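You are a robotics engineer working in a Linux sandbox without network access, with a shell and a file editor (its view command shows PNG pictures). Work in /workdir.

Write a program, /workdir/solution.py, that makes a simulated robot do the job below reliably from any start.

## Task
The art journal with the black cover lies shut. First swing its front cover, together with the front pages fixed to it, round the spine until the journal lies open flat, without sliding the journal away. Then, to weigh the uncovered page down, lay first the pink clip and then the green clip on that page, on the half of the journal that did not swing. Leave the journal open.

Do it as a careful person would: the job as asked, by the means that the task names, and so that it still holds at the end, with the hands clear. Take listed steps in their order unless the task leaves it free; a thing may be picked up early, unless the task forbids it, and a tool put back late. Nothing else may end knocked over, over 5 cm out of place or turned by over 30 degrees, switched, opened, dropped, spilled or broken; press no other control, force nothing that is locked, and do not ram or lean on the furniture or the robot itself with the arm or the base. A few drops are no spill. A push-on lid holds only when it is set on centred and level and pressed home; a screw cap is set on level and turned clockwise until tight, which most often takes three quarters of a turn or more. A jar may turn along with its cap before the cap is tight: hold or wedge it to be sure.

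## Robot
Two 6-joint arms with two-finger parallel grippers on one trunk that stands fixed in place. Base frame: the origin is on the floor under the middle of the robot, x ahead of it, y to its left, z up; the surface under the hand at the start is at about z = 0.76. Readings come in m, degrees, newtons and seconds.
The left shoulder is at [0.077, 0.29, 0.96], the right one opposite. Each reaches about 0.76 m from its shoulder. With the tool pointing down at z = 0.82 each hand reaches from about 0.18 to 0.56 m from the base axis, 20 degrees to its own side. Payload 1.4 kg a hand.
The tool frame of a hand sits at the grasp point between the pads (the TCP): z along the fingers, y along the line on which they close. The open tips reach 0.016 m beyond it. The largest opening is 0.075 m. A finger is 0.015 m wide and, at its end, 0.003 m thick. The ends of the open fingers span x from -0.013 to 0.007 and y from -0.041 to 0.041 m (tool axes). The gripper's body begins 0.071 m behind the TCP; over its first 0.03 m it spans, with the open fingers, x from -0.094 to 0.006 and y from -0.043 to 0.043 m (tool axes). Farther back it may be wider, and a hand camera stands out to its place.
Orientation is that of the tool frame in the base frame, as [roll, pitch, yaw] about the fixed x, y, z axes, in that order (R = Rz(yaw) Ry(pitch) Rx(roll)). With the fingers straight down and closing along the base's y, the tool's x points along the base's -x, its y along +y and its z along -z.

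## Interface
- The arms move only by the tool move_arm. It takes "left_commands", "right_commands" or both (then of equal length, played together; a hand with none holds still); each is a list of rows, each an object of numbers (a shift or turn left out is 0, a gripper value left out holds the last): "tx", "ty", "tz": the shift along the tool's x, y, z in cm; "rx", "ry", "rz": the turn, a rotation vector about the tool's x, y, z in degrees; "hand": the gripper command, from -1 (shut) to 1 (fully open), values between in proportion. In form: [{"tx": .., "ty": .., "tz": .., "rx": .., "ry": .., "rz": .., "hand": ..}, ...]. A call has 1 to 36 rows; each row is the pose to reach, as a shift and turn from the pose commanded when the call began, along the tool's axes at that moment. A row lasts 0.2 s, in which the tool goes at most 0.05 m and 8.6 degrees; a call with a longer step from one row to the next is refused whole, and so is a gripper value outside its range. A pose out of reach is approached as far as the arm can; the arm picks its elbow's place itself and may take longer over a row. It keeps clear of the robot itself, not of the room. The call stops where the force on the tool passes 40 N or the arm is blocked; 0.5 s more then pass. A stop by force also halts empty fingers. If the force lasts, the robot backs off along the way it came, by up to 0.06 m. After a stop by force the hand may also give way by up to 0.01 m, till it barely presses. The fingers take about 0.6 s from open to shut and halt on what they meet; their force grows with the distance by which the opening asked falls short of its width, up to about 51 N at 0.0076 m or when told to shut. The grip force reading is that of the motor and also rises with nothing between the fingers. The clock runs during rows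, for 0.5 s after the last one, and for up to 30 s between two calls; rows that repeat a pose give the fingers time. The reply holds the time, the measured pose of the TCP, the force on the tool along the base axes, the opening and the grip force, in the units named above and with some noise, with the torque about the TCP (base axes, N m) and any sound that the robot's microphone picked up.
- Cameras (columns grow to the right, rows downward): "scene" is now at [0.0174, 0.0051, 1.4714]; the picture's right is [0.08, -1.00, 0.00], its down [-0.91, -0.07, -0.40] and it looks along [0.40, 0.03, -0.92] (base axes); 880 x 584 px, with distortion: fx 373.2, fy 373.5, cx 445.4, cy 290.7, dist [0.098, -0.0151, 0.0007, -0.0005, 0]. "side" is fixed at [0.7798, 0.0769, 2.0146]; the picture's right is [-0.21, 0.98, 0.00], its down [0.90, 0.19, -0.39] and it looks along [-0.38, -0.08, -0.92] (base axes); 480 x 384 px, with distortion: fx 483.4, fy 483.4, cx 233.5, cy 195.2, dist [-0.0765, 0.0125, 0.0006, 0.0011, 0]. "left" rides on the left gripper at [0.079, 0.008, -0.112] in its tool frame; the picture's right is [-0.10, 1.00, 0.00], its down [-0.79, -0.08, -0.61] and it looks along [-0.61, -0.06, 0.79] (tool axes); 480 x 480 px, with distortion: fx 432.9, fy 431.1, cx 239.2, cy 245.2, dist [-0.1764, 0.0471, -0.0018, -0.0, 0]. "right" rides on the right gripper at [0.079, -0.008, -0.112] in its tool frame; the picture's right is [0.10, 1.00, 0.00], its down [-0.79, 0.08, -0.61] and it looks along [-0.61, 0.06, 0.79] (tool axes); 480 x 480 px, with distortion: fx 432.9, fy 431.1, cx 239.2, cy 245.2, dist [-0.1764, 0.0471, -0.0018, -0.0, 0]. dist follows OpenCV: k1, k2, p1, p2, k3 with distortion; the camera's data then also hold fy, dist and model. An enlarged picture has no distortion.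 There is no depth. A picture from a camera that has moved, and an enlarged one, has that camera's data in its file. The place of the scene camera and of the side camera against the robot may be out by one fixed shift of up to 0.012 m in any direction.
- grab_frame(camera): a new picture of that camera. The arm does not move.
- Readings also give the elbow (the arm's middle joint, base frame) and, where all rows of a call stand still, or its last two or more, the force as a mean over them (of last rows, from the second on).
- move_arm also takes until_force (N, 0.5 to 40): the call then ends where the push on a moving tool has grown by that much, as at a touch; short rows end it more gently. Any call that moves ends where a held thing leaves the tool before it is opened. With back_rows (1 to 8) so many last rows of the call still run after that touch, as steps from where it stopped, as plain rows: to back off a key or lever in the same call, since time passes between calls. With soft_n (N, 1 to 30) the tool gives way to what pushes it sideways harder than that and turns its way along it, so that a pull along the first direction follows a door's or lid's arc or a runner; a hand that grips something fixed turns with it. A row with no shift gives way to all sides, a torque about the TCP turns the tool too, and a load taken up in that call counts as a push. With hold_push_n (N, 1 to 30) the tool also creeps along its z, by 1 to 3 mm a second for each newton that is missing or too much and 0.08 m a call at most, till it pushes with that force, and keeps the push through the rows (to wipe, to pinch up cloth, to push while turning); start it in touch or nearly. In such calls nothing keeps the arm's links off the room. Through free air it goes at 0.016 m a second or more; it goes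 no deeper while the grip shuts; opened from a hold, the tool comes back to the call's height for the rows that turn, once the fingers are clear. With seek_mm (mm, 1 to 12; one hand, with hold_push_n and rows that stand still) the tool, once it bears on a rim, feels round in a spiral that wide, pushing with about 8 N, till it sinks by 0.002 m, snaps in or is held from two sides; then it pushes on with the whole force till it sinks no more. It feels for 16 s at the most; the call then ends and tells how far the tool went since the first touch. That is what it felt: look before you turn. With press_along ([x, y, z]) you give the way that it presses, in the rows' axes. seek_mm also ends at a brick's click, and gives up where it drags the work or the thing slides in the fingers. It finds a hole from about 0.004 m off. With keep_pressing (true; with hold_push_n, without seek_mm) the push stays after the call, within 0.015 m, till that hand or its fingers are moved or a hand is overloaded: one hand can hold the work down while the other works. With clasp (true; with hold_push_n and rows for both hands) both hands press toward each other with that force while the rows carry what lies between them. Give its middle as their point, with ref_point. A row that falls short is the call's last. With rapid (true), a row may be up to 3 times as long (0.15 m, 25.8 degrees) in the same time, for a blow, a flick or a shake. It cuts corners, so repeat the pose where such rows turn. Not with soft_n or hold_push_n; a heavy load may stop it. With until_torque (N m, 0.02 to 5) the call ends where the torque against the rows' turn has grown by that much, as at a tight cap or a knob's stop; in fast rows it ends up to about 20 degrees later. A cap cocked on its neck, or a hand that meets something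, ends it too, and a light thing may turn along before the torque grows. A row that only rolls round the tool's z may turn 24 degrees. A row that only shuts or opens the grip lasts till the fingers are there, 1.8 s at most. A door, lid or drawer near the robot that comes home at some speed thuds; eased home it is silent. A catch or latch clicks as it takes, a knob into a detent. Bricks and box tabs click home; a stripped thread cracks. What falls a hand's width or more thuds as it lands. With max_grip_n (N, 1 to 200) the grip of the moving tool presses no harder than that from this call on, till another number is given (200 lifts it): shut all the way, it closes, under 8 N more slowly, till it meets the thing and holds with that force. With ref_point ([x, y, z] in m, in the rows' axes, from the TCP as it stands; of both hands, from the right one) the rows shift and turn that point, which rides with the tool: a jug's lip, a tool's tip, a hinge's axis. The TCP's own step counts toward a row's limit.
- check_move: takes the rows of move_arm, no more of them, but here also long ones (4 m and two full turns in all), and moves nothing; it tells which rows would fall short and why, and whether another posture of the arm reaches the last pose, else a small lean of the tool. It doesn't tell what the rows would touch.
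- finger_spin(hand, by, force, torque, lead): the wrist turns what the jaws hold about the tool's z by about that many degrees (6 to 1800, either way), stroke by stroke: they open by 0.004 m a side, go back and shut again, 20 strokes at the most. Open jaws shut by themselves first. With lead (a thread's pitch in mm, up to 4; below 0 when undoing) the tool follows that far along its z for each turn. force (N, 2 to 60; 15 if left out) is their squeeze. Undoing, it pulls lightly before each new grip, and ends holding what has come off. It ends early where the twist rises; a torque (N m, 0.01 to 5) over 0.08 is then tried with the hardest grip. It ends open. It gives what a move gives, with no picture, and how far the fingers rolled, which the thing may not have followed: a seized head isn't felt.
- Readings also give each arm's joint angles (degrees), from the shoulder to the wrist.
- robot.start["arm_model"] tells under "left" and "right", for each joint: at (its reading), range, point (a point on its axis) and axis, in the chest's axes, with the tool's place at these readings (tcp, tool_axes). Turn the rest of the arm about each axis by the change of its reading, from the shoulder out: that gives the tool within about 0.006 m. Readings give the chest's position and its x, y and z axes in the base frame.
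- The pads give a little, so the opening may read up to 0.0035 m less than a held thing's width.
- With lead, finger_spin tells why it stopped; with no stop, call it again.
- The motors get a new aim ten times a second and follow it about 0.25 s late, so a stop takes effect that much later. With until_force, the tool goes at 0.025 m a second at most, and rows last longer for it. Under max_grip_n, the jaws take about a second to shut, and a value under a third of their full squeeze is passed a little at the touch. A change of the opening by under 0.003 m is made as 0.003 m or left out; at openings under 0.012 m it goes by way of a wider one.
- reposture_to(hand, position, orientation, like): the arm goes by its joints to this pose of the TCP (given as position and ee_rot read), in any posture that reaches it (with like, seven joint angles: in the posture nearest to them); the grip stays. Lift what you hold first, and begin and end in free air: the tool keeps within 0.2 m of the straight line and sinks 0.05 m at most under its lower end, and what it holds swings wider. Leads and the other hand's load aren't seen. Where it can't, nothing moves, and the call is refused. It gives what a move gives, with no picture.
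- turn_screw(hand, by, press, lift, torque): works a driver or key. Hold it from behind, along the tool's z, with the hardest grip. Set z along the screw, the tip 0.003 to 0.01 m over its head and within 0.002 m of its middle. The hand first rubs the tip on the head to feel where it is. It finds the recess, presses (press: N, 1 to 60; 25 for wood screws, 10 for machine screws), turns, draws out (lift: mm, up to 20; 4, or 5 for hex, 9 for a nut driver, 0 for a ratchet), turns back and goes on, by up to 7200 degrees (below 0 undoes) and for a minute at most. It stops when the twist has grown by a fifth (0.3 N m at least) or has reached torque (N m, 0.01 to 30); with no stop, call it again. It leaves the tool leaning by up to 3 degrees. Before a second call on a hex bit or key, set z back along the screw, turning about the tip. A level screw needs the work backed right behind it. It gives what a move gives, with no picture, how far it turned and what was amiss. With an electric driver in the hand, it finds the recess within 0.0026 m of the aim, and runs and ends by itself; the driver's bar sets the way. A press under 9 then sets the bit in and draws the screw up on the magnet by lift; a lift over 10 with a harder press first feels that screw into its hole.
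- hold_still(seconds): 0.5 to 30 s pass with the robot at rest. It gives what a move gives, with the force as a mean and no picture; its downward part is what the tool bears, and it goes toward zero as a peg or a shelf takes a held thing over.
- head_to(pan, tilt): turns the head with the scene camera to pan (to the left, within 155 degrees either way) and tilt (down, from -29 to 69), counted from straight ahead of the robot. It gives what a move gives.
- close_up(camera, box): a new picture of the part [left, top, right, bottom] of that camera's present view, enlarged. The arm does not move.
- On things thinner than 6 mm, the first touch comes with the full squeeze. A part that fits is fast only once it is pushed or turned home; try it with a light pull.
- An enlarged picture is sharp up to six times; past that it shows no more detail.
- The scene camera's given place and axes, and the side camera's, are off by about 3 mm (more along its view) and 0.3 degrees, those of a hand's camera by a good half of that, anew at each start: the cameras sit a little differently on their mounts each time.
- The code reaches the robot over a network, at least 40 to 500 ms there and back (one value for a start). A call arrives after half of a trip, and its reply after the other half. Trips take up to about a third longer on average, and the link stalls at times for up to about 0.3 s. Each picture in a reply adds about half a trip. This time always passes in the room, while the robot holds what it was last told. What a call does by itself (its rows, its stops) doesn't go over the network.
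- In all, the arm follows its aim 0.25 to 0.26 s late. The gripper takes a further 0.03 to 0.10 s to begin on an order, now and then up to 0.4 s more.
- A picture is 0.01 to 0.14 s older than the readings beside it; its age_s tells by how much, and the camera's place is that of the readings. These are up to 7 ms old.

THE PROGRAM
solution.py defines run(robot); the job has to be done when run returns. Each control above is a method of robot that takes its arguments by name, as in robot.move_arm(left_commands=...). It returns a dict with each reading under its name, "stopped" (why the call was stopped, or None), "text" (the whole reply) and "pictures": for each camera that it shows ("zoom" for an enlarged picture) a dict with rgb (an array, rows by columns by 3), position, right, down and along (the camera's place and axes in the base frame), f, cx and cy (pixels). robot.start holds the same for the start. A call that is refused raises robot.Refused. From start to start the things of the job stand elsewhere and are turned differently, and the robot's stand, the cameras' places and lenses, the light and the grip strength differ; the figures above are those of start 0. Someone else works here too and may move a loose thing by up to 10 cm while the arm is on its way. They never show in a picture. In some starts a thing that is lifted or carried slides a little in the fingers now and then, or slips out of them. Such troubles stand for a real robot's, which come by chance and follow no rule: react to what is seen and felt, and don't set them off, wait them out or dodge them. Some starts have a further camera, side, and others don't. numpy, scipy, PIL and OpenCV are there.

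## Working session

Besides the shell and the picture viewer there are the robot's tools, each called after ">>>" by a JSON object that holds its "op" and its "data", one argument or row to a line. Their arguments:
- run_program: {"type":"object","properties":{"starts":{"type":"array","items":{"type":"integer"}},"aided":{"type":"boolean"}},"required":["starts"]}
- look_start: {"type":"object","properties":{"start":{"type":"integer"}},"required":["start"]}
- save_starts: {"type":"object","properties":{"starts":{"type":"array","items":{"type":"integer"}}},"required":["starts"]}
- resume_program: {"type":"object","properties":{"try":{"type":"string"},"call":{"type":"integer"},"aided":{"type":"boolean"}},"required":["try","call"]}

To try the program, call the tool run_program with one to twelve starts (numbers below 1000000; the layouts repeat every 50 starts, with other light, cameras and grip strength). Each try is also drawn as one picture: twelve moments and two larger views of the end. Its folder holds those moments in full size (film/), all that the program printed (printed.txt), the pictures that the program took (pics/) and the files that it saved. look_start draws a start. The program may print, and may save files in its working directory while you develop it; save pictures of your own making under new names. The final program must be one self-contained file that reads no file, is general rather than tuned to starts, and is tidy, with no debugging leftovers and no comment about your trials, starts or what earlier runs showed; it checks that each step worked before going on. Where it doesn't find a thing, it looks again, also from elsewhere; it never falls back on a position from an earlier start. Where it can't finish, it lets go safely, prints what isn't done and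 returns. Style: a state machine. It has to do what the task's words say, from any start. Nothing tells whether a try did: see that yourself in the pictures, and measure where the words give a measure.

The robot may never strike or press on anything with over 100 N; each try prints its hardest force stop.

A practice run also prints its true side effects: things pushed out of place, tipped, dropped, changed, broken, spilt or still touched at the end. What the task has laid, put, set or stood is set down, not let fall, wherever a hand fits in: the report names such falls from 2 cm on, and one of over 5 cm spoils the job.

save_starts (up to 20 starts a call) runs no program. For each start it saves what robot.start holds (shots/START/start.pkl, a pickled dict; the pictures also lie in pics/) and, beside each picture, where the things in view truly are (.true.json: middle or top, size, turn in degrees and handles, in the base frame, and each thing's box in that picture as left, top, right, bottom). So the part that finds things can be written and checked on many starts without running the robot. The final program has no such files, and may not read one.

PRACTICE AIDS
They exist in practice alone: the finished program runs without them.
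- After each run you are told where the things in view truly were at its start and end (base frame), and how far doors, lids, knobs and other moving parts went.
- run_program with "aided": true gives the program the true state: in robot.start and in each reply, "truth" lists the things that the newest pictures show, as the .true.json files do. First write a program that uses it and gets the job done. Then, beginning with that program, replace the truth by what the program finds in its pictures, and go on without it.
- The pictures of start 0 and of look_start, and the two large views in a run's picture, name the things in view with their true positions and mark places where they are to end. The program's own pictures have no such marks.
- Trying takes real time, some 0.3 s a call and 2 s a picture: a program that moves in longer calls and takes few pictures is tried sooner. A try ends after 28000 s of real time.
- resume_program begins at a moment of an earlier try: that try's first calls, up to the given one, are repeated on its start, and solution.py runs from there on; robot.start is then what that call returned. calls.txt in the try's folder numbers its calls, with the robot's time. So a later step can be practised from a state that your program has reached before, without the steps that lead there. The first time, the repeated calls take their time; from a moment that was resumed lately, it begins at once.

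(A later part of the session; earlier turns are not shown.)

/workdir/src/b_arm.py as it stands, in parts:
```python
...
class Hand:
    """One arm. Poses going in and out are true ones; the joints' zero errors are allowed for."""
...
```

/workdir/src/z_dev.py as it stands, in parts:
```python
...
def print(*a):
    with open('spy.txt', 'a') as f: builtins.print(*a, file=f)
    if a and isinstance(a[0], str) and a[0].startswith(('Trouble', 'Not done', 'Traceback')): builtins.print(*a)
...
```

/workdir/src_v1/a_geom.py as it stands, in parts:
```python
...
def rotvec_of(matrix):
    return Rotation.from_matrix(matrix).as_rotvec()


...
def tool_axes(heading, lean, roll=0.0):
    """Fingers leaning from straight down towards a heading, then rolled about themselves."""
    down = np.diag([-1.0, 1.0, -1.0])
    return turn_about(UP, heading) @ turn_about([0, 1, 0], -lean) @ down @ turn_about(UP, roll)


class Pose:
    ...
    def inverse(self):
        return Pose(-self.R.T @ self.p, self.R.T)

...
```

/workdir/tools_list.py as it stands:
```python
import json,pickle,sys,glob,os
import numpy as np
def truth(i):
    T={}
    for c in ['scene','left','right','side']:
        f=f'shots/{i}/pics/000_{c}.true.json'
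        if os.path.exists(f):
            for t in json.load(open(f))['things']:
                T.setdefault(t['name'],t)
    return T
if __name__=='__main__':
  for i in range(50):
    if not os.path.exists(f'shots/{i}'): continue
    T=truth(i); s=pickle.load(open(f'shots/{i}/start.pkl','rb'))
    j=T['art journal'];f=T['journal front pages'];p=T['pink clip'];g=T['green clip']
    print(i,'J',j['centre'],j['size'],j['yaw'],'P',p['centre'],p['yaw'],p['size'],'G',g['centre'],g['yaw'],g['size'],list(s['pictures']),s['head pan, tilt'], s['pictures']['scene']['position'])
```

```bash
cd /workdir; cat src/c_see.py src/d_clip.py src/z_dev.py; cat build.sh; ls runs | tail -30
```

```text
# ---------------------------------------------------------------- pictures

class Camera:
    def __init__(self, picture):
        axes = np.column_stack([picture["right"], picture["down"], picture["along"]])
        self.pose = Pose(picture["position"], Rotation.from_matrix(axes).as_matrix())
        self.matrix = np.array([[picture["f"], 0, picture["cx"]],
                                [0, picture.get("fy", picture["f"]), picture["cy"]], [0, 0, 1.0]])
        self.distortion = np.array(picture.get("dist", np.zeros(5)), float)
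        self.rgb = cv2.GaussianBlur(np.asarray(picture["rgb"], np.float32), (0, 0), 0.8)
        self.size = np.array(self.rgb.shape[1::-1])
        self.hidden = np.zeros(self.rgb.shape[:2], np.uint8)

    def project(self, points):
        local = (np.reshape(points, (-1, 3)) - self.pose.p) @ self.pose.R
        x, y = np.clip(local[:, :2] / np.maximum(local[:, 2:], 1e-3), -2, 2).T
        k1, k2, p1, p2, k3 = self.distortion
        r2 = x * x + y * y
        bend = 1 + r2 * (k1 + r2 * (k2 + r2 * k3))
        bent = np.column_stack([x * bend + 2 * p1 * x * y + p2 * (r2 + 2 * x * x),
                                y * bend + 2 * p2 * x * y + p1 * (r2 + 2 * y * y)])
        return bent * np.diag(self.matrix)[:2] + self.matrix[:2, 2]

    def rays(self, pixels):
        flat = cv2.undistortPoints(np.reshape(pixels, (-1, 1, 2)).astype(float), self.matrix, self.distortion)
        return np.column_stack([flat[:, 0], np.ones(len(flat))]) @ self.pose.R.T

    def at_height(self, pixels, z):
        rays = self.rays(pixels)
        return self.pose.p + rays * ((z - self.pose.p[2]) / np.minimum(rays[:, 2:], -1e-3))

    def pixel_size(self, point):
        """The width that a pixel covers at this point's distance."""
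        return (point - self.pose.p) @ self.pose.R[:, 2] / self.matrix[0, 0]

    def shows(self, pixels):
        inside = ((pixels > 2) & (pixels < self.size - 3)).all(-1)
        return inside & (sample(self.hidden, pixels) == 0)

    def teal(self):
        return (self.rgb[..., 1:].min(2) - self.rgb[..., 0]) / (self.rgb.mean(2) + 15)


def sample(image, pixels):
    grid = np.reshape(pixels, (1, -1, 2)).astype(np.float32)
    values = cv2.remap(image, grid, None, cv2.INTER_LINEAR, borderMode=cv2.BORDER_REPLICATE)
    return values.reshape(np.shape(pixels)[:-1] + image.shape[2:])


def blobs(mask, least):
    """The pixels (column, row) of each connected patch of a mask."""
    count, labels, stats, _ = cv2.connectedComponentsWithStats(mask.astype(np.uint8))
    return [np.argwhere(labels == n)[:, ::-1] for n in range(1, count) if stats[n, cv2.CC_STAT_AREA] >= least]


def climb(score, step):
    """The three numbers near zero that give the highest score, and that score."""
    result = minimize(lambda change: -score(change), np.zeros(3), method="Nelder-Mead",
                      options={"initial_simplex": step * np.eye(4, 3), "xatol": 0.15, "fatol": 0.002})
    return result.x, -result.fun


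def tab_spots(camera):
    """The middle pixels of the teal patches that might be the tab."""
    return [patch.mean(0) for patch in blobs(camera.teal() > 0.12, 15)]


# ---------------------------------------------------------------- the journal

class Outline:
    """Points on the edges of the front cover and its tab, in the cover's frame."""

    def __init__(self):
        (spine, fore), half, top = COVER_X, HALF_LENGTH, COVER_TOP
        edges = [((spine, 0.008 - half, top), (spine, half - 0.008, top), (-1, 0, 0), 20),
                 ((fore, 0.016 - half, top), (fore, half - 0.016, top), (1, 0, 0), 20),
                 ((spine + 0.008, -half, top), (fore - 0.016, -half, top), (0, -1, 0), 14),
                 ((spine + 0.012, half, top), (fore - 0.03, half, top), (0, 1, 0), 10),
                 ((TAB_END, TAB_Y[0] + 0.002, TAB_Z), (TAB_END, TAB_Y[1] - 0.002, TAB_Z), (1, 0, 0), 6),
                 ((TAB_END - 0.013, TAB_Y[0], TAB_Z), (TAB_END - 0.002, TAB_Y[0], TAB_Z), (0, -1, 0), 5),
                 ((TAB_END - 0.013, TAB_Y[1], TAB_Z), (TAB_END - 0.002, TAB_Y[1], TAB_Z), (0, 1, 0), 5)]
        counts = [edge[3] for edge in edges]
        self.points = np.vstack([np.linspace(a, b, count) for a, b, _, count in edges])
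        self.outward = np.repeat([edge[2] for edge in edges], counts, axis=0).astype(float)
        self.edge = np.repeat(np.arange(len(edges)), counts)
        self.on_tab = self.edge >= 4

    def find_edges(self, camera, teal, pose, reach):
        """Scan outward across each edge; gives point numbers, found pixels and the edges' normals."""
        pixels = camera.project(pose(self.points))
        along = camera.project(pose(self.points + 1e-3 * np.cross(UP, self.outward))) - pixels
        along /= np.linalg.norm(along, axis=1, keepdims=True) + 1e-9
        normals = along[:, ::-1] * [1, -1]
        scales = (normals * (camera.project(pose(self.points + 1e-3 * self.outward)) - pixels)).sum(1) * 1e3
        normals *= np.sign(scales)[:, None]
        numbers, found = [], []
        for n, on_tab in enumerate(self.on_tab):
            span = np.clip(abs(scales[n]) * (min(reach, 0.006) if on_tab else reach), 4, 80) + 3
            line = pixels[n] + np.arange(-span, span, 0.5)[:, None] * normals[n]
            shown = camera.shows(line)
            if shown.sum() < 10:
                continue
            band = line[:, None] + np.arange(-2, 3)[:, None] * along[n]
            colours, first = sample(camera.rgb, band).mean(1), int(np.argmax(shown))
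            if on_tab:
                tint = sample(teal, band).mean(1)
                first = int(np.argmax(tint[:len(tint) // 2]))
                beyond = (tint < tint[first] / 2) & (tint[first] > 0.1)
            else:
                cover = colours[first:first + 6].mean(0)
                grey = np.ptp(cover) < 0.35 * cover.mean()
                beyond = grey & (np.linalg.norm(colours - cover, axis=1) > 0.3 * cover.mean() + 4)
            if not beyond[first:].any():
                continue
            slope = np.linalg.norm(np.gradient(colours, axis=0), axis=1)
            near = max(0, first + int(np.argmax(beyond[first:])) - 3)
            peak = near + int(np.argmax(slope[near:near + 7]))
            if 3 <= peak < len(line) - 3 and shown[peak - 3:peak + 3].all():
                weights = slope[peak - 2:peak + 3] - slope[peak - 2:peak + 3].min() + 1e-6
                numbers.append(n)
                found.append(weights @ line[peak - 2:peak + 3] / weights.sum())
        return np.array(numbers, int), np.reshape(found, (-1, 2)), normals[numbers]

    def fit(self, camera, guess, doubt, reach):
        """The cover's pose near a guess, or None. doubt: how far it may shift, tip (rad) and turn (rad)."""
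        teal, change = camera.teal(), np.zeros(6)
        stiffness = 0.5 / np.array([doubt[0]] * 3 + [doubt[1]] * 2 + [doubt[2]])

        def changed(change):
            return Pose.placing(TAB_MIDDLE, guess(TAB_MIDDLE) + change[:3], turn(change[3:]) @ guess.R)

        def misses(change):
            across = ((camera.project(changed(change)(self.points[numbers])) - found) * normals).sum(1)
            return np.r_[across, change * stiffness]

        for reach in (reach, 0.6 * reach, min(0.6 * reach, 0.006), 0.003, 0.002):
            numbers, found, normals = self.find_edges(camera, teal, changed(change), reach)
            if len(numbers) < 15:
                return None
            result = least_squares(misses, change, loss="soft_l1" if reach > 0.01 else "cauchy",
                                   f_scale=max(0.7, 150 * reach), x_scale=[1e-3] * 3 + [1e-2] * 3)
            change = result.x
        good = np.bincount(self.edge[numbers[np.abs(result.fun[:-6]) < 1.2]], minlength=7)
        if good[:2].min() < 5 or good[4:].sum() < 6 or good.sum() < 0.7 * len(numbers):
            return None
        return changed(change)


OUTLINE = Outline()


def guess_journal(camera):
    """Poses of a shut journal, best first: a dark, even, grey rectangle next to a teal tab."""
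    grid = np.array([(x, y, COVER_TOP) for x in np.linspace(0.01, 0.128, 8) for y in np.linspace(-0.1, 0.1, 11)])
    rim = (OUTLINE.points + 0.006 * OUTLINE.outward)[~OUTLINE.on_tab]
    guesses = []
    for spot in tab_spots(camera):
        tab = camera.at_height(spot, HINGE_Z + TAB_Z)[0]
        options = []
        for heading in range(0, 360, 3):
            pose = Pose.placing(TAB_MIDDLE, tab, turn_about(UP, heading))
            inside = sample(camera.rgb, camera.project(pose(grid)))
            cover = np.median(inside, axis=0)
            scale = cover.mean() + 10
            uneven = np.minimum(np.linalg.norm(inside - cover, axis=1) / scale, 1).mean()
            around = sample(camera.rgb, camera.project(pose(rim))) - cover
            contrast = np.minimum(np.linalg.norm(around, axis=1) / scale, 0.8).mean()
            options.append((contrast - 2 * uneven - np.ptp(cover) / scale, pose))
        guesses.append(max(options, key=lambda option: option[0]))
    return [pose for score, pose in sorted(guesses, key=lambda guess: -guess[0]) if score > -0.3]


def sight_journal(camera, expected, doubt, reach):
    """The shut journal's pose in a hand's picture, starting from the tab nearest to its expected place."""
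    tab = expected(TAB_MIDDLE)
    pixel = camera.project(tab)[0]
    for spot in sorted(tab_spots(camera), key=lambda spot: np.linalg.norm(spot - pixel))[:2]:
        swing = turn(np.cross(unit(tab - camera.pose.p), unit(camera.rays(spot)[0])))
        swung = Pose.placing(camera.pose.p, camera.pose.p, swing) @ expected
        for guess in (swung, expected.shifted(swung(TAB_MIDDLE) - tab)):
            pose = OUTLINE.fit(camera, guess, doubt, reach)
            if pose is not None:
                return pose
    return None


def tab_angle(camera, journal):
    """How far the cover has swung, going by its tab, or None if the tab is not on its arc."""
    angles = np.arange(-5, 100)
    arc = np.array([cover_pose(journal, angle)(TAB_MIDDLE) for angle in angles])
    found = []
    for spot in tab_spots(camera):
        misses = np.linalg.norm(np.cross(arc - camera.pose.p, unit(camera.rays(spot)[0])), axis=1)
        found.append((misses.min(), angles[misses.argmin()]))
    miss, angle = min(found, default=(np.inf, None))
    return angle if miss < 0.015 else None


def spread_rim(margin):
    """Points on the four sides of the open journal, this far outside its pages."""
    x, y, along = PAGE_WIDTH + margin, HALF_LENGTH + margin, np.linspace(-0.88, 0.88, 20)
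    sides = [np.column_stack([np.full(20, sign * x), along * HALF_LENGTH]) for sign in (1, -1)]
    sides += [np.column_stack([along * PAGE_WIDTH, np.full(20, sign * y)]) for sign in (1, -1)]
    flat = np.vstack(sides)
    return np.column_stack([flat, np.minimum(flat[:, 0], 0) * np.sin(np.radians(FLAT_OPEN - 180))])


def find_open_journal(camera):
    """The pose of a journal that lies open flat (a light rectangle with the tab beyond it), or None."""
    paper = cv2.morphologyEx(camera.rgb.min(2), cv2.MORPH_CLOSE, np.ones((5, 5)))
    open_tab = turn_about([0, -1, 0], FLAT_OPEN) @ TAB_MIDDLE
    wide, narrow = ((spread_rim(-margin), spread_rim(margin)) for margin in (0.008, 0.004))

    def contrast(pose, rims):
        inside, outside = (sample(paper, camera.project(pose(rim))) for rim in rims)
        return np.clip((inside - outside) / (np.median(inside) + 10), -0.4, 0.4)

    def moved(pose, change):
        return pose @ Pose([change[0] / 1000, change[1] / 1000, 0], turn_about(UP, change[2] / 2))

    for spot in tab_spots(camera):
        tab = camera.at_height(spot, HINGE_Z + open_tab[2])[0]
        guesses = (Pose.placing(open_tab, tab, turn_about(UP, heading)) for heading in range(0, 360, 2))
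        guess = max(guesses, key=lambda pose: contrast(pose, wide).mean())
        if contrast(guess, wide).mean() < 0.15:
            continue
        pose = moved(guess, climb(lambda change: contrast(moved(guess, change), narrow).mean(), 3.0)[0])
        sides = np.median(contrast(pose, narrow).reshape(4, -1), axis=1)
        if sides.min() > 0.08 and np.linalg.norm(pose(open_tab) - tab) < 0.012:
            return pose
    return None


def journal_points(journal, is_open):
    """Points on the top of the unswung half and on the tab, for keeping the fingers off them."""
    top = 0.0 if is_open else COVER_TOP
    grid = [(x, y, top) for x in np.linspace(0, 0.138, 24) for y in np.linspace(-0.11, 0.11, 37)]
    return journal(grid if is_open else np.vstack([grid, OUTLINE.points[OUTLINE.on_tab]]))


def on_page(journal, points, margin=0.0):
    """Whether all of the points are over the unswung half, at least this far from its edges."""
    x, y, _ = journal.inverse()(np.reshape(points, (-1, 3))).T
    return bool(np.all((x > margin) & (x < PAGE_WIDTH - margin) & (np.abs(y) < HALF_LENGTH - margin)))


# ---------------------------------------------------------------- the clips

class Clip:
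    """A clip lying on its lower plate or on its side. Its frame: origin beneath its middle, x to its mouth."""
    THICKNESS = 0.003
    STATIONS = np.array([-31.5, -29.5, -24, -16, -5, 6, 20, 26.5, 30.5, 32.5]) / 1000
    HALF_WIDTHS = np.array([2, 5.5, 8.3, 8.2, 6, 6.7, 10, 9, 6, 1.5]) / 1000
    ON_ITS_SIDE = Pose.placing([0, 0, 0.009], [0, 0, 0.01], turn_about([1, 0, 0], 90) @ turn_about([0, 1, 0], -11))

    def __init__(self, pose, on_its_side=False):
        self.pose, self.on_its_side = pose, on_its_side
        rim = np.column_stack([self.STATIONS, self.HALF_WIDTHS, np.zeros(10)])
        plate = np.vstack([rim, rim[::-1] * [1, -1, 1]])
        jaw = Pose([0.001, 0, 0.0175], turn_about([0, 1, 0], 22))(plate)
        post = np.array([(-0.009, 0, 0), (-0.003, 0, 0), (-0.003, 0, 0.018), (-0.009, 0, 0.02)])
        faces = [plate + UP * 0.001, jaw, post + [0, 0.003, 0], post - [0, 0.003, 0]]
        self.faces = [self.ON_ITS_SIDE(face) for face in faces] if on_its_side else faces

    @property
    def points(self):
        return self.pose(np.vstack(self.faces))

    def draw(self, camera, pose, corner, shape):
        """The clip's silhouette at a pose, in the part of the picture that begins at a corner."""
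        picture = np.zeros(shape, np.uint8)
        pixels = np.round((camera.project(pose(np.vstack(self.faces))) - corner) * 16).astype(np.int32)
        stroke = max(1, round(self.THICKNESS / camera.pixel_size(pose.p) - 1))
        for outline in np.split(pixels, np.cumsum([len(face) for face in self.faces[:-1]])):
            cv2.fillPoly(picture, [outline], 1, shift=4)
            cv2.polylines(picture, [outline], True, 1, stroke, shift=4)
        return picture > 0

    def fit(self, camera, patch):
        """Slide and turn the clip until it covers a patch of pixels; gives their overlap (0 to 1)."""
        border = int(0.03 / camera.pixel_size(self.pose.p))
        low, high = np.maximum(patch.min(0) - border, 0), np.minimum(patch.max(0) + border, camera.size)
        visible = camera.hidden[low[1]:high[1], low[0]:high[0]] == 0
        wanted = np.zeros_like(visible)
        wanted[patch[:, 1] - low[1], patch[:, 0] - low[0]] = True

        def moved(change):
            return self.pose @ Pose([change[0] / 1000, change[1] / 1000, 0], turn_about(UP, 2 * change[2]))

        def overlap(change):
            drawn = self.draw(camera, moved(change), low, visible.shape) & visible
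            return np.count_nonzero(drawn & wanted) / np.count_nonzero(drawn | wanted)

        for step in (5.0, 1.5):
            change, score = climb(overlap, step)
            self.pose = moved(change)
        return score


def clip_tint(camera, colour):
    red, green, blue = np.moveaxis(camera.rgb, 2, 0)
    if colour == "pink":
        tint = np.minimum(red - green, 3 * (blue - green)) / 2.5
    else:
        tint = green - np.maximum(red, blue)
    return tint / (camera.rgb.mean(2) + 15)


def find_clip(camera, colour, journal):
    """The clip of this colour in a picture, or None."""
    tint = clip_tint(camera, colour) * (camera.hidden == 0)
    coloured = cv2.morphologyEx((tint > CLIP_TINTS[colour]).astype(np.uint8), cv2.MORPH_CLOSE, np.ones((5, 5)))
    found = []
    for patch in blobs(coloured & (camera.hidden == 0), 60):
        ground = camera.at_height(patch[::len(patch) // 400 + 1], DESK_Z + 0.012)
        floor = HINGE_Z if on_page(journal, ground.mean(0)) else DESK_Z
        ground = camera.at_height(patch[::len(patch) // 400 + 1], floor + 0.012)
        middle = np.r_[ground.mean(0)[:2], floor]
        within = all(low < value < high for value, (low, high) in zip(middle, WORK_AREA))
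        area = len(patch) * camera.pixel_size(middle) ** 2
        if not within or not 3e-4 < area < 3e-3 or np.percentile(tint[patch[:, 1], patch[:, 0]], 85) < 0.22:
            continue
        axis = heading_of(np.linalg.eigh(np.cov(ground[:, :2].T))[1][:, 1])
        for on_its_side in (False, True):
            for heading in (axis, axis + 180):
                clip = Clip(Pose(middle, turn_about(UP, heading)), on_its_side)
                found.append((clip.fit(camera, patch) - 0.03 * on_its_side, clip))
    score, clip = max(found, key=lambda entry: entry[0], default=(0, None))
    return clip if score > 0.6 else None

import pickle, traceback, re, builtins
def print(*a):
    with open('spy.txt', 'a') as f: builtins.print(*a, file=f)
    if a and isinstance(a[0], str) and a[0].startswith(('Trouble', 'Not done', 'Traceback')): builtins.print(*a)
class Spy:
    def __init__(s, robot):
        s.r = robot; s.start = robot.start; s.Refused = robot.Refused; s.log = [('start', {}, robot.start)]; s.n = 0; s.old = {}; s.T = {}; s.t = 0
    def changed(s, name, v):
        o = s.old.get(name)
        if o is None: return True
        if 'clip' in name: return np.linalg.norm(np.subtract(o[0], v[0])) > 0.004 or abs(o[1] - v[1]) > 6 or abs(o[2] - v[2]) > 4
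        if 'front' in name: return abs(o[0] - v[0]) > 2 or np.linalg.norm(np.subtract(o[1], v[1])) > 0.002
        return o != v
    def __getattr__(s, name):
        def call(**kw):
            r = getattr(s.r, name)(**kw); s.n += 1
            s.log.append((name, kw, r)); s.t = r.get('time', s.t)
            if r.get('stopped'): print('  #', s.n, 'STOP', r['stopped'])
            for l in r['text'].split('\n'):
                if not re.match(r'(left|right|time|chest|head|taken|[\d.]+ times|$)', l): print('  #', s.n, 'TEXT', l[:200])
            if 'truth' in r:
                for t in r.get('truth', []):
                    s.T[t['name']] = t
                    if t['name'] in ('journal front pages', 'written journal page', 'blank journal page'): v = (t['now'], t['pivot']) if 'front' in t['name'] else round(t['now'])
                    elif t['name'] in ('pink clip', 'green clip'): v = (t['centre'], t['yaw'], t['tilt'])
                    else: continue
                    if v == 0 and t['name'] not in s.old: continue
                    if s.changed(t['name'], v) and (r.get('pictures') or 'journal' in t['name'] or r.get('stopped')): print('  #', s.n, t['name'].split()[0], v); s.old[t['name']] = v
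            return r
        return call
def mm(v): return np.round(np.asarray(v) * 1000, 1)
def run(robot):
    spy = Spy(robot)
    def wrap(name):
        f = getattr(Job, name)
        def g(self, *a):
            print(f'[{spy.n} t{spy.t:.0f}] {name}')
            r = f(self, *a)
            if name == 'calibrate':
                for h in (self.left, self.right): print('  cal', np.degrees(h.errors[:6]).round(1), mm(h.errors[6:]))
            if name == 'plan_opening': print('  skew', self.skew, self.slant)
            if name == 'plan_move': print('  move', self.colour, self.lean, mm(self.journal.inverse()(self.spot)))
            if name in ('hook', 'lift'): print('  tip', mm(self.near_journal.inverse()(self.right.pose(HOOK_TIP))), 'tabshift', mm(self.journal.inverse()(self.near_journal(TAB_MIDDLE)) - TAB_MIDDLE), self.angle)
            if name == 'lift' and PEEK: self.left.look()
            if name == 'pick':
                c = self.clips[self.colour]; t = spy.T.get(self.colour + ' clip')
                print('  width', self.right.width, 'tip in clip', mm(c.pose.inverse()(self.right.pose([TIP_X + 0.003, 0, TIP_Z]))), 'side', c.on_its_side, 'err', t and mm(c.pose.p - t['centre'])[:2])
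                if PEEK: self.right.look()
            return r
        g.__name__ = name
        setattr(Job, name, g)
    for name in 'survey calibrate plan_opening hook lift take_over lay_open plan_move pick carry free_left lower_cover put_down back_off search'.split(): wrap(name)
    lg = Job.let_go
    def let_go(self):
        print('  release: width', self.right.width, 'tip z', mm(self.right.pose([TIP_X + 0.003, 0, TIP_Z])[2] - HINGE_Z))
        if PEEK: self.right.look()
        lg(self)
    Job.let_go = let_go
    try: Job(spy).run()
    except Exception: print(traceback.format_exc())
    pickle.dump(spy.log, open('log.pkl', 'wb'))
PEEK = True
#!/bin/bash
cd /workdir; cat src/a_geom.py src/b_arm.py src/c_see.py src/d_clip.py src/e_job.py > solution.py
[ "$1" = final ] || cat src/z_dev.py >> solution.py
python -c "import ast;ast.parse(open('solution.py').read())" && wc -l solution.py
005_start0
005_start1
006_start0
007_start0
008_start0
008_start1
008_start9
009_start9
010_start1
010_start9
011_start1
011_start21
011_start9
012_start1
012_start13
012_start22
013_start2
013_start29
013_start5
013_start6
014_start53
014_start54
014_start57
014_start60
014_start66
014_start68
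014_start70
014_start73
014_start74
014_start77
```

```bash
cd /workdir; cat dev/lib.py dev/t7.py dev/show.py; head -80 runs/014_start66/spy.txt | cut -c1-260
```

```text
import pickle,sys,json,types,time,glob
for _f in ('a_geom','b_arm','c_see','d_clip','e_job'): exec(open(f'/workdir/src/{_f}.py').read())
from tools_list import truth
exec(open('/workdir/dev/lib.py').read())
run=sys.argv[1]; a,b=int(sys.argv[2]),int(sys.argv[3])
log=pickle.load(open(f'runs/{run}/log.pkl','rb'))
class R: pass
r=R(); r.start=log[0][2]
H=Hand(r,'right'); ang=0; aim=H.read
for n,(name,kw,rep) in enumerate(log[:b+1]):
    for t in rep.get('truth',[]) or []:
        if t['name']=='journal front pages': piv=t['pivot']; ang=t['now']
    if name=='move_arm' and 'right_commands' in kw:
        row=kw['right_commands'][-1]
        aim=aim@Pose(np.array([row['tx'],row['ty'],row['tz']])/100,turn(np.radians([row['rx'],row['ry'],row['rz']])))
        H.take_readings(rep)
        if n>=a:
            J=Pose(piv,turn_about(UP,-135)); J.p[2]=HINGE_Z
            ja=H.chain.solve(aim,H.joints)
            f=lambda p:(J.inverse()(p(HOOK_TIP))*1000).round(1)
            q=f(H.read); qa=f(aim)
            print(n,ang,'aim',qa,round(np.hypot(qa[0],qa[2]),1),'read',q,round(np.hypot(q[0],q[2]),1),'joints',H.joints.round(1),'lag',(ja-H.joints).round(1),'F',rep['right_wrist_force'])
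import pickle,sys,numpy as np,cv2
from PIL import Image
size=int(sys.argv[2]); cols=int(sys.argv[1]); ims=[]
for spec in sys.argv[3:]:
    run,ns=spec.split(':')
    log=pickle.load(open(f'/workdir/runs/{run}/log.pkl','rb'))
    for n in ns.split(','):
        rng=range(int(n.split('-')[0]),int(n.split('-')[-1])+1)
        for k in rng:
            if k>=len(log) or log[k][0] not in('grab_frame','close_up'): continue
            for nm,p in log[k][2]['pictures'].items():
                rgb=np.asarray(p['rgb']); s=size/max(rgb.shape[:2])
                c=np.zeros((size,size,3),'uint8'); r=cv2.resize(rgb,None,fx=s,fy=s,interpolation=cv2.INTER_AREA if s<1 else cv2.INTER_CUBIC)[:size,:size]
                c[:r.shape[0],:r.shape[1]]=((r/255.)**0.7*255).astype('uint8')
                cv2.putText(c,f'{run} {k} {nm}',(5,15),0,0.5,(255,255,0)); ims.append(c)
while len(ims)%cols: ims.append(ims[0]*0)
Image.fromarray(np.vstack([np.hstack(ims[i:i+cols]) for i in range(0,len(ims),cols)])).save('/workdir/v/m.png')
[0 t0] survey
  # 1 journal (-0.0, [0.607, 0.047, 0.774])
  # 4 pink ([0.309, -0.172, 0.768], 171.0, 0)
  # 4 green ([0.432, -0.056, 0.768], 93.0, 0)
[6 t6] calibrate
  cal [ 1.2 -0.4 -0.3 -1.4  3.3 -2.8] [ -4.1 -10.    1. ]
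  cal [-1.  -0.1 -0.2  0.8 -0.7  0.5] [-1.4 -9.4  0.7]
[18 t27] plan_opening
  skew None None
[18 t27] plan_move
  move green 15 [300.   19.8 -13.2]
[18 t27] pick
  # 22 green ([0.415, -0.104, 0.768], 91.0, 0)
Trouble in pick: the green clip is not where it was
[22 t34] put_down
[22 t34] back_off
[24 t37] survey
[27 t42] plan_opening
  skew 0 25
[27 t42] hook
  tip [146.4 -11.   -7.8] tabshift [ 0.9 -5.4  1.1] None
[35 t58] lift
  # 37 journal (8.5, [0.608, 0.047, 0.774])
  # 38 journal (20.2, [0.608, 0.048, 0.774])
  # 40 journal (27.7, [0.608, 0.048, 0.774])
  # 41 journal (38.5, [0.608, 0.048, 0.774])
  # 42 journal (49.0, [0.608, 0.048, 0.774])
  tip [ 88.5 -16.  108.2] tabshift [ 0.9 -5.4  1.1] 49
[44 t68] take_over
  # 48 journal (40.8, [0.608, 0.047, 0.774])
[49 t74] lay_open
  # 51 journal (169.5, [0.608, 0.047, 0.774])
  # 52 journal (174.7, [0.608, 0.047, 0.774])
  # 53 journal (182.1, [0.608, 0.047, 0.774])
[54 t93] survey
[56 t96] plan_move
  move pink 27 [82. 40.  0.]
[56 t96] pick
Trouble in pick: the right arm stopped: it fell short
[63 t104] put_down
[63 t104] back_off
[65 t108] survey
[67 t110] plan_move
  move pink 27 [82. 40.  0.]
[67 t110] pick
Trouble in pick: the right arm stopped: it fell short
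[75 t119] put_down
[75 t119] back_off
[77 t122] survey
[79 t124] plan_move
  move pink 27 [82. 40.  0.]
[79 t124] pick
Trouble in pick: the right arm stopped: it fell short
[87 t134] put_down
[87 t134] back_off
[89 t137] survey
[91 t139] plan_move
  move pink 27 [82. 40.  0.]
[91 t139] pick
Trouble in pick: the right arm stopped: it fell short
[98 t147] put_down
[98 t147] back_off
[100 t150] survey
[102 t153] plan_move
  move pink 27 [82. 40.  0.]
[102 t153] pick
Trouble in pick: the right arm stopped: it fell short
[110 t162] put_down
[110 t162] back_off
[112 t165] survey
[114 t168] plan_move
  move pink 27 [82. 40.  0.]
[114 t168] pick
Trouble in pick: the right arm stopped: it fell short
[121 t176] put_down
[121 t176] back_off
[123 t179] survey
[125 t181] plan_move
  move pink 27 [82. 40.  0.]
[125 t181] pick
```

```bash
cd /workdir; grep -n TEXT runs/01*/spy.txt | cut -c1-300 | head -40; cat dev/fuzz.py; cat dev/t2.py
```

```text
runs/014_start54/spy.txt:33:  # 57 TEXT stopped in row 5 (right hand): the held thing left the tool; the commanded pose is now the measured one
runs/014_start54/spy.txt:45:  # 70 TEXT stopped in row 5 (right hand): the held thing left the tool; the commanded pose is now the measured one
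exec(open('/workdir/dev/lib.py').read())
from multiprocessing import Pool
S={i:pickle.load(open(f'shots/{i}/start.pkl','rb')) for i in range(30)}
TT={i:truth(i) for i in range(30)}
def one(k):
    rng=np.random.default_rng(k); i=k%30; s=S[i]; T=TT[i]
    J=Pose(T['journal front pages']['pivot'],turn_about(UP,T['art journal']['yaw']))
    j=Job(types.SimpleNamespace(start=s)); j.journal=J; rec=[]
    for h in (j.left,j.right):
        h.errors=np.r_[np.radians(rng.normal(size=6)*[.7,.5,.4,2.2,1.3,2.3]),rng.normal(size=3)*[.009,.006,.001]]
        def send(c,h=h,**o):
            h.command=c[-1]; h.joints=c[-1]; h.width=max(0.017,h.opening)
            rec.extend((h.pose_at(q),h.width) for q in c)
        h.send=send; h.look=lambda:None; h.park()
    src=TT[rng.integers(30)]; Js=Pose(src['journal front pages']['pivot'],J.R)
    P={n:J(Js.inverse()(np.r_[src[n+' clip']['centre'][:2],DESK_Z])) for n in CLIP_TINTS}
    col=list(CLIP_TINTS)[k%2]; other=list(CLIP_TINTS)[1-k%2]
    for _ in range(100):
        p=P[col]+level(rng.uniform(0,360))*rng.uniform(0.05,0.1); q=J.inverse()(p)
        if q[1]>-0.12 and (q[0]>0.165 or abs(q[1])>0.14) and np.linalg.norm(p-P[other])>0.05: break
    P[col]=p
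    j.clips={n:Clip(Pose(P[n],turn_about(UP,rng.uniform(0,360)))) for n in CLIP_TINTS}
    j.is_open=True; j.colour=col; j.spots=[J([x, y, 0]) for x in (0.082, 0.07) for y in (0.04, -0.04, 0.065, -0.065)]
    if col=='green': j.clips['pink']=Clip(Pose(j.spots[0],turn_about(UP,30)))
    globals()['find_clip']=lambda cam,c,jj: j.clips[c]
    st='plan'
    try:
        j.plan_move(); rec.clear(); st='pick'; j.pick(); n1=len(rec); st='carry'; j.carry(); n2=len(rec); j.right.park()
    except Trouble as t: return f'{k} {st} {t} clip {p.round(3)} {j.clips[col].pose.heading:.0f} J {q.round(3)} lean {j.lean}'
    pts=np.vstack([journal_points(J,True)]+[c.points for c in j.other_clips()])
    cl=[clearance([p],w,pts) for p,w in rec]
    low=min(p(np.vstack(gripper_parts(w)[2:]+(CAMERA_BOX,)))[:,2].min() for p,w in rec)-DESK_Z
    m=int(np.argmin(cl))
    if cl[m]<0.0 and not (n2-25<m<n2 and cl[m]>-0.006) or low<0.012: return f'{k} clearance {cl[m]*1000:.0f} at {m} of {n1},{n2},{len(rec)} low {low*1000:.0f} lean {j.lean} J {q.round(3)}'
if __name__=='__main__':
    with Pool(2) as pool:
        R=pool.map(one,eval(sys.argv[1]))
    for r in R:
        if r: print(r)
exec(open('dev/lib.py').read())
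for i in range(30):
    s=pickle.load(open(f'shots/{i}/start.pkl','rb')); T=truth(i); J=Pose(T['journal front pages']['pivot'],turn_about(UP,T['art journal']['yaw']))
    j=Job(types.SimpleNamespace(start=s)); j.journal=J
    j.clips={n:Clip(Pose(np.r_[T[n+' clip']['centre'][:2],DESK_Z],turn_about(UP,T[n+' clip']['yaw']))) for n in CLIP_TINTS}
    t0=time.time(); o=f'{i} '
    try: r=j.plan_opening(); o+=f'{r.__name__} {j.skew} {j.slant} {j.colour}'
    except Trouble as t: o+=str(t)
    o+=' views %d %d'%tuple(len(list(h.viewpoints(J([0.07,0,0]),J.heading+np.array(t)))) for h,t in ((j.left,(90,130,60,160)),(j.right,(180,140,210,110))))
    j.is_open=True
    for n in CLIP_TINTS:
        j.colour=n; j.spots=[J([x, y, 0]) for x in (0.082, 0.07) for y in (0.04, -0.04, 0.065, -0.065)]
        try:
            j.plan_move(); _,g,op=j.choose_grasp(j.clips[n],j.lean)
            room=clearance([g],op,np.vstack([journal_points(J,True)]+[c.points for c in j.other_clips()]))
            o+=f' | {n} lean {j.lean} op {op} room {room*1000:.0f} spot {(J.inverse()(j.spot)[:2]*1000).round()}'
            j.clips[n]=Clip(Pose(j.spot,np.eye(3)))
        except Trouble as t: o+=str(t)
    print(o,round(time.time()-t0,1))
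```

```bash
cd /workdir; cat > dev/t8.py <<'E'
exec(open('/workdir/dev/lib.py').read())
import re
for f in sorted(glob.glob('runs/*/log.pkl')):
    log=pickle.load(open(f,'rb')); seen=0
    for n,(name,kw,rep) in enumerate(log):
        if 'out of reach' in rep.get('text','') and seen<4:
            seen+=1
            for l in rep['text'].split('\n'):
                if 'out of reach' in l:
                    side='right' if 'right hand out' in l else 'left'
                    print(f,n,l[:400]); print('    ',rep[side+'_position'],rep[side+'_ee_rot'],rep[side+'_joint angles'])
E
python dev/t8.py; python dev/show.py 3 480 014_start66:55-66; ls runs/014_start66 runs/014_start66/film
```

```text
runs/014_start66:
calls.txt
film
film.png
log.pkl
pics
printed.txt
solution.py
spy.txt

runs/014_start66/film:
00_0s.png
01_13s.png
02_37s.png
03_58s.png
04_81s.png
05_106s.png
06_128s.png
07_159s.png
08_191s.png
09_224s.png
10_281s.png
11_321s.pngTraceback (most recent call last):
  File "/workdir/dev/t8.py", line 5, in <module>
    for n,(name,kw,rep) in enumerate(log):
          ^^^^^^^^^^^^^
ValueError: too many values to unpack (expected 3)
```

```bash
cd /workdir; sed -i "s#runs/\*/log.pkl#runs/01[0-9]*/log.pkl#" dev/t8.py; python dev/t8.py
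```

```text
runs/014_start66/log.pkl 61 right hand out of reach, approached as far as the arm can: row 3 (row 3: the arm would meet the robot's body; short by 0.011 m and 0.0 degrees)
     [0.299, -0.167, 0.8051] [-179.4, 27.8, 173.2] [34.7, 4.9, 0.0, 144.8, 9.2, 108.5, 38.1]
runs/014_start66/log.pkl 62 right hand out of reach, approached as far as the arm can: row 1 (row 1: the arm would meet the robot's body; short by 0.005 m and 0.0 degrees)
     [0.3001, -0.1678, 0.8054] [-179.4, 27.8, 173.2] [34.5, 4.9, 0.0, 144.8, 9.0, 108.4, 37.9]
runs/014_start66/log.pkl 63 right hand out of reach, approached as far as the arm can: row 1 (row 1: the arm would meet the robot's body; short by 0.003 m and 0.0 degrees)
     [0.3002, -0.168, 0.8035] [-179.3, 27.7, 173.2] [34.4, 5.3, 0.0, 144.8, 8.7, 108.4, 37.9]
runs/014_start66/log.pkl 72 right hand out of reach, approached as far as the arm can: row 2 (row 2: the arm would meet the robot's body; short by 0.003 m and 0.0 degrees)
     [0.2967, -0.1667, 0.8046] [-179.6, 27.4, 173.3] [34.8, 4.7, 0.0, 145.1, 9.2, 108.0, 38.2]
runs/014_start68/log.pkl 65 right hand out of reach, approached as far as the arm can: row 6 (row 6: the arm would meet the robot's body; short by 0.021 m and 4.0 degrees)
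     [0.2671, -0.2678, 0.8796] [-178.6, 21.0, -171.8] [10.1, -20.3, 0.0, 144.5, 34.9, 92.1, 1.8]
runs/014_start68/log.pkl 71 right hand out of reach, approached as far as the arm can: row 1 (row 1: the arm would meet the robot's body; short by 0.012 m and 1.0 degrees)
     [0.2923, -0.2568, 0.7851] [-178.7, 20.3, -167.7] [11.4, 3.8, 0.0, 151.6, 4.4, 91.1, -0.8]
runs/014_start68/log.pkl 72 right hand out of reach, approached as far as the arm can: row 1 (row 1: the arm would meet the robot's body; short by 0.005 m and 1.0 degrees)
     [0.2924, -0.2567, 0.7847] [-178.5, 20.4, -167.6] [11.5, 3.9, 0.0, 151.6, 4.1, 91.2, -0.8]
runs/014_start68/log.pkl 76 right hand out of reach, approached as far as the arm can: row 19 (row 19: the arm can't take that pose from this posture; short by 0.014 m and 0.0 degrees)
     [0.5795, -0.0773, 0.831] [-179.1, 20.1, -154.8] [23.4, 76.2, 0.0, 16.4, 67.2, 90.3, -1.7]
```

View /workdir/runs/014_start66/film/05_106s.png

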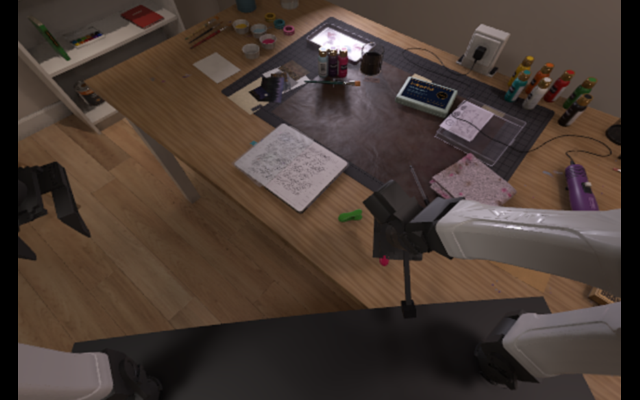

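```bash
cd /workdir; cp solution.py solution_dev_014.py; cat > src/x_body.py <<'E'

import pickle, itertools
def run(robot):
    h = Hand(robot, 'right'); out = []
    org = h.read.inverse()
    first = True
    for y, z, hd, lean in itertools.product((-0.36, -0.29, -0.22, -0.15, -0.05), (0.78, 0.83, 0.88), (-45, 0, 45), (0, 15, 30)):
        xs = np.arange(0.40, 0.13, -0.01)
        rows = []
        for x in xs:
            s = org @ Pose([x, y, z], tool_axes(hd, lean))
            rows.append(dict(zip(("tx", "ty", "tz", "rx", "ry", "rz"), np.r_[s.p * 100, np.degrees(rotvec_of(s.R))].tolist())))
        try: r = robot.check_move(right_commands=rows)
        except robot.Refused as e: r = {'text': 'REF ' + str(e)}
        if first: print({k: v for k, v in r.items() if k != 'pictures'}); first = False
        out.append((y, z, hd, lean, xs, r['text']))
    pickle.dump(out, open('body.pkl', 'wb'))
E
cat src/a_geom.py src/b_arm.py src/c_see.py src/x_body.py > solution.py
```

```text
(no output)
```

>>> {"op": "run_program", "data": {
  "starts": [0],
  "aided": true
}}

```text
start 0: the program ran to its end; ended at 7 s after 135 calls; force stops 0; side effects: none; picture: runs/015_start0/film.png
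truly, at the start (base frame, m): journal front pages middle [0.508, 0.035, 0.777], turned to -0.0 degrees (shut 0.0, open 183.0); pink clip middle [0.316, -0.235, 0.768], turned 152.0 degrees; art journal middle [0.51, 0.033, 0.767], turned -134.0 degrees; green clip middle [0.298, -0.018, 0.768], turned -119.0 degrees; pink clip jaw middle [0.313, -0.234, 0.778], turned to -0.0 degrees (shut 0.0, open 34.0); green clip jaw middle [0.296, -0.02, 0.778], turned to -0.0 degrees (shut 0.0, open 34.0); pen cap middle [0.401, -0.28, 0.769], turned -175.0 degrees; ballpoint pen middle [0.469, -0.272, 0.768], turned -175.0 degrees; written journal page middle [0.509, 0.036, 0.773], turned to -0.0 degrees (shut 0.0, open 181.0); blank journal page middle [0.509, 0.036, 0.773], turned to -0.0 degrees (shut 0.0, open 181.0); paint towel middle [0.439, -0.409, 0.774], its own corners [[0.47, -0.301, 0.766], [0.459, -0.304, 0.772], [0.449, -0.296, 0.776], [0.474, -0.307, 0.783]], 27% lying open; kraft art board middle [0.231, -0.45, 0.761], turned -42.0 degrees
truly, at the end (base frame, m): journal front pages middle [0.508, 0.035, 0.777], turned to -0.0 degrees (shut 0.0, open 183.0); pink clip middle [0.316, -0.235, 0.768], turned 152.0 degrees; art journal middle [0.51, 0.033, 0.767], turned -134.0 degrees; green clip middle [0.298, -0.018, 0.768], turned -119.0 degrees; pink clip jaw middle [0.313, -0.234, 0.778], turned to -0.0 degrees (shut 0.0, open 34.0); green clip jaw middle [0.296, -0.02, 0.778], turned to -0.0 degrees (shut 0.0, open 34.0); pen cap middle [0.401, -0.28, 0.769], turned -175.0 degrees; ballpoint pen middle [0.469, -0.272, 0.768], turned -175.0 degrees; written journal page middle [0.509, 0.036, 0.773], turned to -0.0 degrees (shut 0.0, open 181.0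); blank journal page middle [0.509, 0.036, 0.773], turned to -0.0 degrees (shut 0.0, open 181.0); paint towel middle [0.439, -0.409, 0.774], its own corners [[0.47, -0.301, 0.766], [0.459, -0.304, 0.772], [0.449, -0.296, 0.776], [0.474, -0.307, 0.783]], 27% lying open; kraft art board middle [0.231, -0.45, 0.761], turned -42.0 degrees
truly, parts that move: journal front pages turns from 0 (shut) to 183 (open) degrees: -0 at the start, -0 to -0 on the way, -0 at the end; pink clip jaw turns from 0 (shut) to 34 (open) degrees: -0 at the start, -0 to -0 on the way, -0 at the end; green clip jaw turns from 0 (shut) to 34 (open) degrees: -0 at the start, -0 to -0 on the way, -0 at the end; written journal page turns from 0 (shut) to 181 (open) degrees: -0 at the start, -0 to -0 on the way, -0 at the end; blank journal page turns from 0 (shut) to 181 (open) degrees: -0 at the start, -0 to -0 on the way, -0 at the end
the last pose from here)", 'right hand would fall short': "row 21, 22, 23, 24, 25, 26, 27 (row 21: the arm would meet the robot's body; short by 0.011 m and 0.0 degrees; no clear posture reaches the last pose from here)", 'truth': [{'name': 'journal front pages', 'centre': [0.508, 0.035, 0.777], 'handles': [[0.427, 0.023, 0.776]], 'moves': 'turns', 'axis': [-0.72, 0.7, -0.02], 'pivot': [0.556, 0.084, 0.774], 'now': -0.0, 'shut_open': [0.0, 183.0]}, {'name': 'pink clip', 'centre': [0.316, -0.235, 0.768], 'size': [0.062, 0.018, 0.016], 'yaw': 152.0, 'tilt': 0, 'foot_top_z': [0.76, 0.776]}, {'name': 'art journal', 'centre': [0.51, 0.033, 0.767], 'size': [0.137, 0.22, 0.011], 'yaw': -134.0, 'tilt': 1, 'foot_top_z': [0.76, 0.774]}, {'name': 'green clip', 'centre': [0.298, -0.018, 0.768], 'size': [0.062, 0.018, 0.016], 'yaw': -119.0, 'tilt': 0, 'foot_top_z': [0.76, 0.776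]}, {'name': 'pink clip jaw', 'centre': [0.313, -0.234, 0.778], 'handles': [[0.334, -0.245, 0.79]], 'moves': 'turns', 'axis': [0.47, 0.88, 0.0], 'pivot': [0.321, -0.238, 0.775], 'now': -0.0, 'shut_open': [0.0, 34.0]}, {'name': 'green clip jaw', 'centre': [0.296, -0.02, 0.778], 'handles': [[0.307, 0.0, 0.79]], 'moves': 'turns', 'axis': [-0.88, 0.48, 0.0], 'pivot': [0.301, -0.012, 0.775], 'now': -0.0, 'shut_open': [0.0, 34.0]}, {'name': 'pen cap', 'centre': [0.401, -0.28, 0.769], 'size': [0.011, 0.013, 0.049], 'yaw': -175.0, 'tilt': 89, 'foot_top_z': [0.763, 0.775]}, {'name': 'ballpoint pen', 'centre': [0.469, -0.272, 0.768], 'size': [0.007, 0.008, 0.144], 'yaw': -175.0, 'tilt': 89, 'foot_top_z': [0.763, 0.773]}, {'name': 'written journal page', 'centre': [0.509, 0.036, 0.773], 'handles': [[0.413, 0.038, 0.772]], 'moves': 'turns', 'axis': [-0.72, 0.7, -0.02], 'pivot': [0.556, 0.084, 0.774], 'now': -0.0, 'shut_open': [0.0, 181.0]}, {'name': 'blank journal page', 'centre': [0.509, 0.036, 0.773], 'handles': [[0.413, 0.038, 0.772]], 'moves': 'turns', 'axis': [-0.72, 0.7, -0.02], 'pivot': [0.556, 0.084, 0.774], 'now': -0.0, 'shut_open': [0.0, 181.0]}, {'name': 'paint towel', 'centre': [0.439, -0.409, 0.774], 'corners': [[0.549, -0.438, 0.772], [0.47, -0.301, 0.766], [0.333, -0.384, 0.788], [0.411, -0.515, 0.765]], 'top_z': 0.798, 'own_corners': [[0.47, -0.301, 0.766], [0.459, -0.304, 0.772], [0.449, -0.296, 0.776], [0.474, -0.307, 0.783]], 'lies_open': 0.27}, {'name': 'kraft art board', 'centre': [0.231, -0.45, 0.761], 'size': [0.09, 0.13, 0.001], 'yaw': -42.0, 'tilt': 0, 'foot_top_z': [0.76, 0.761]}]}
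```

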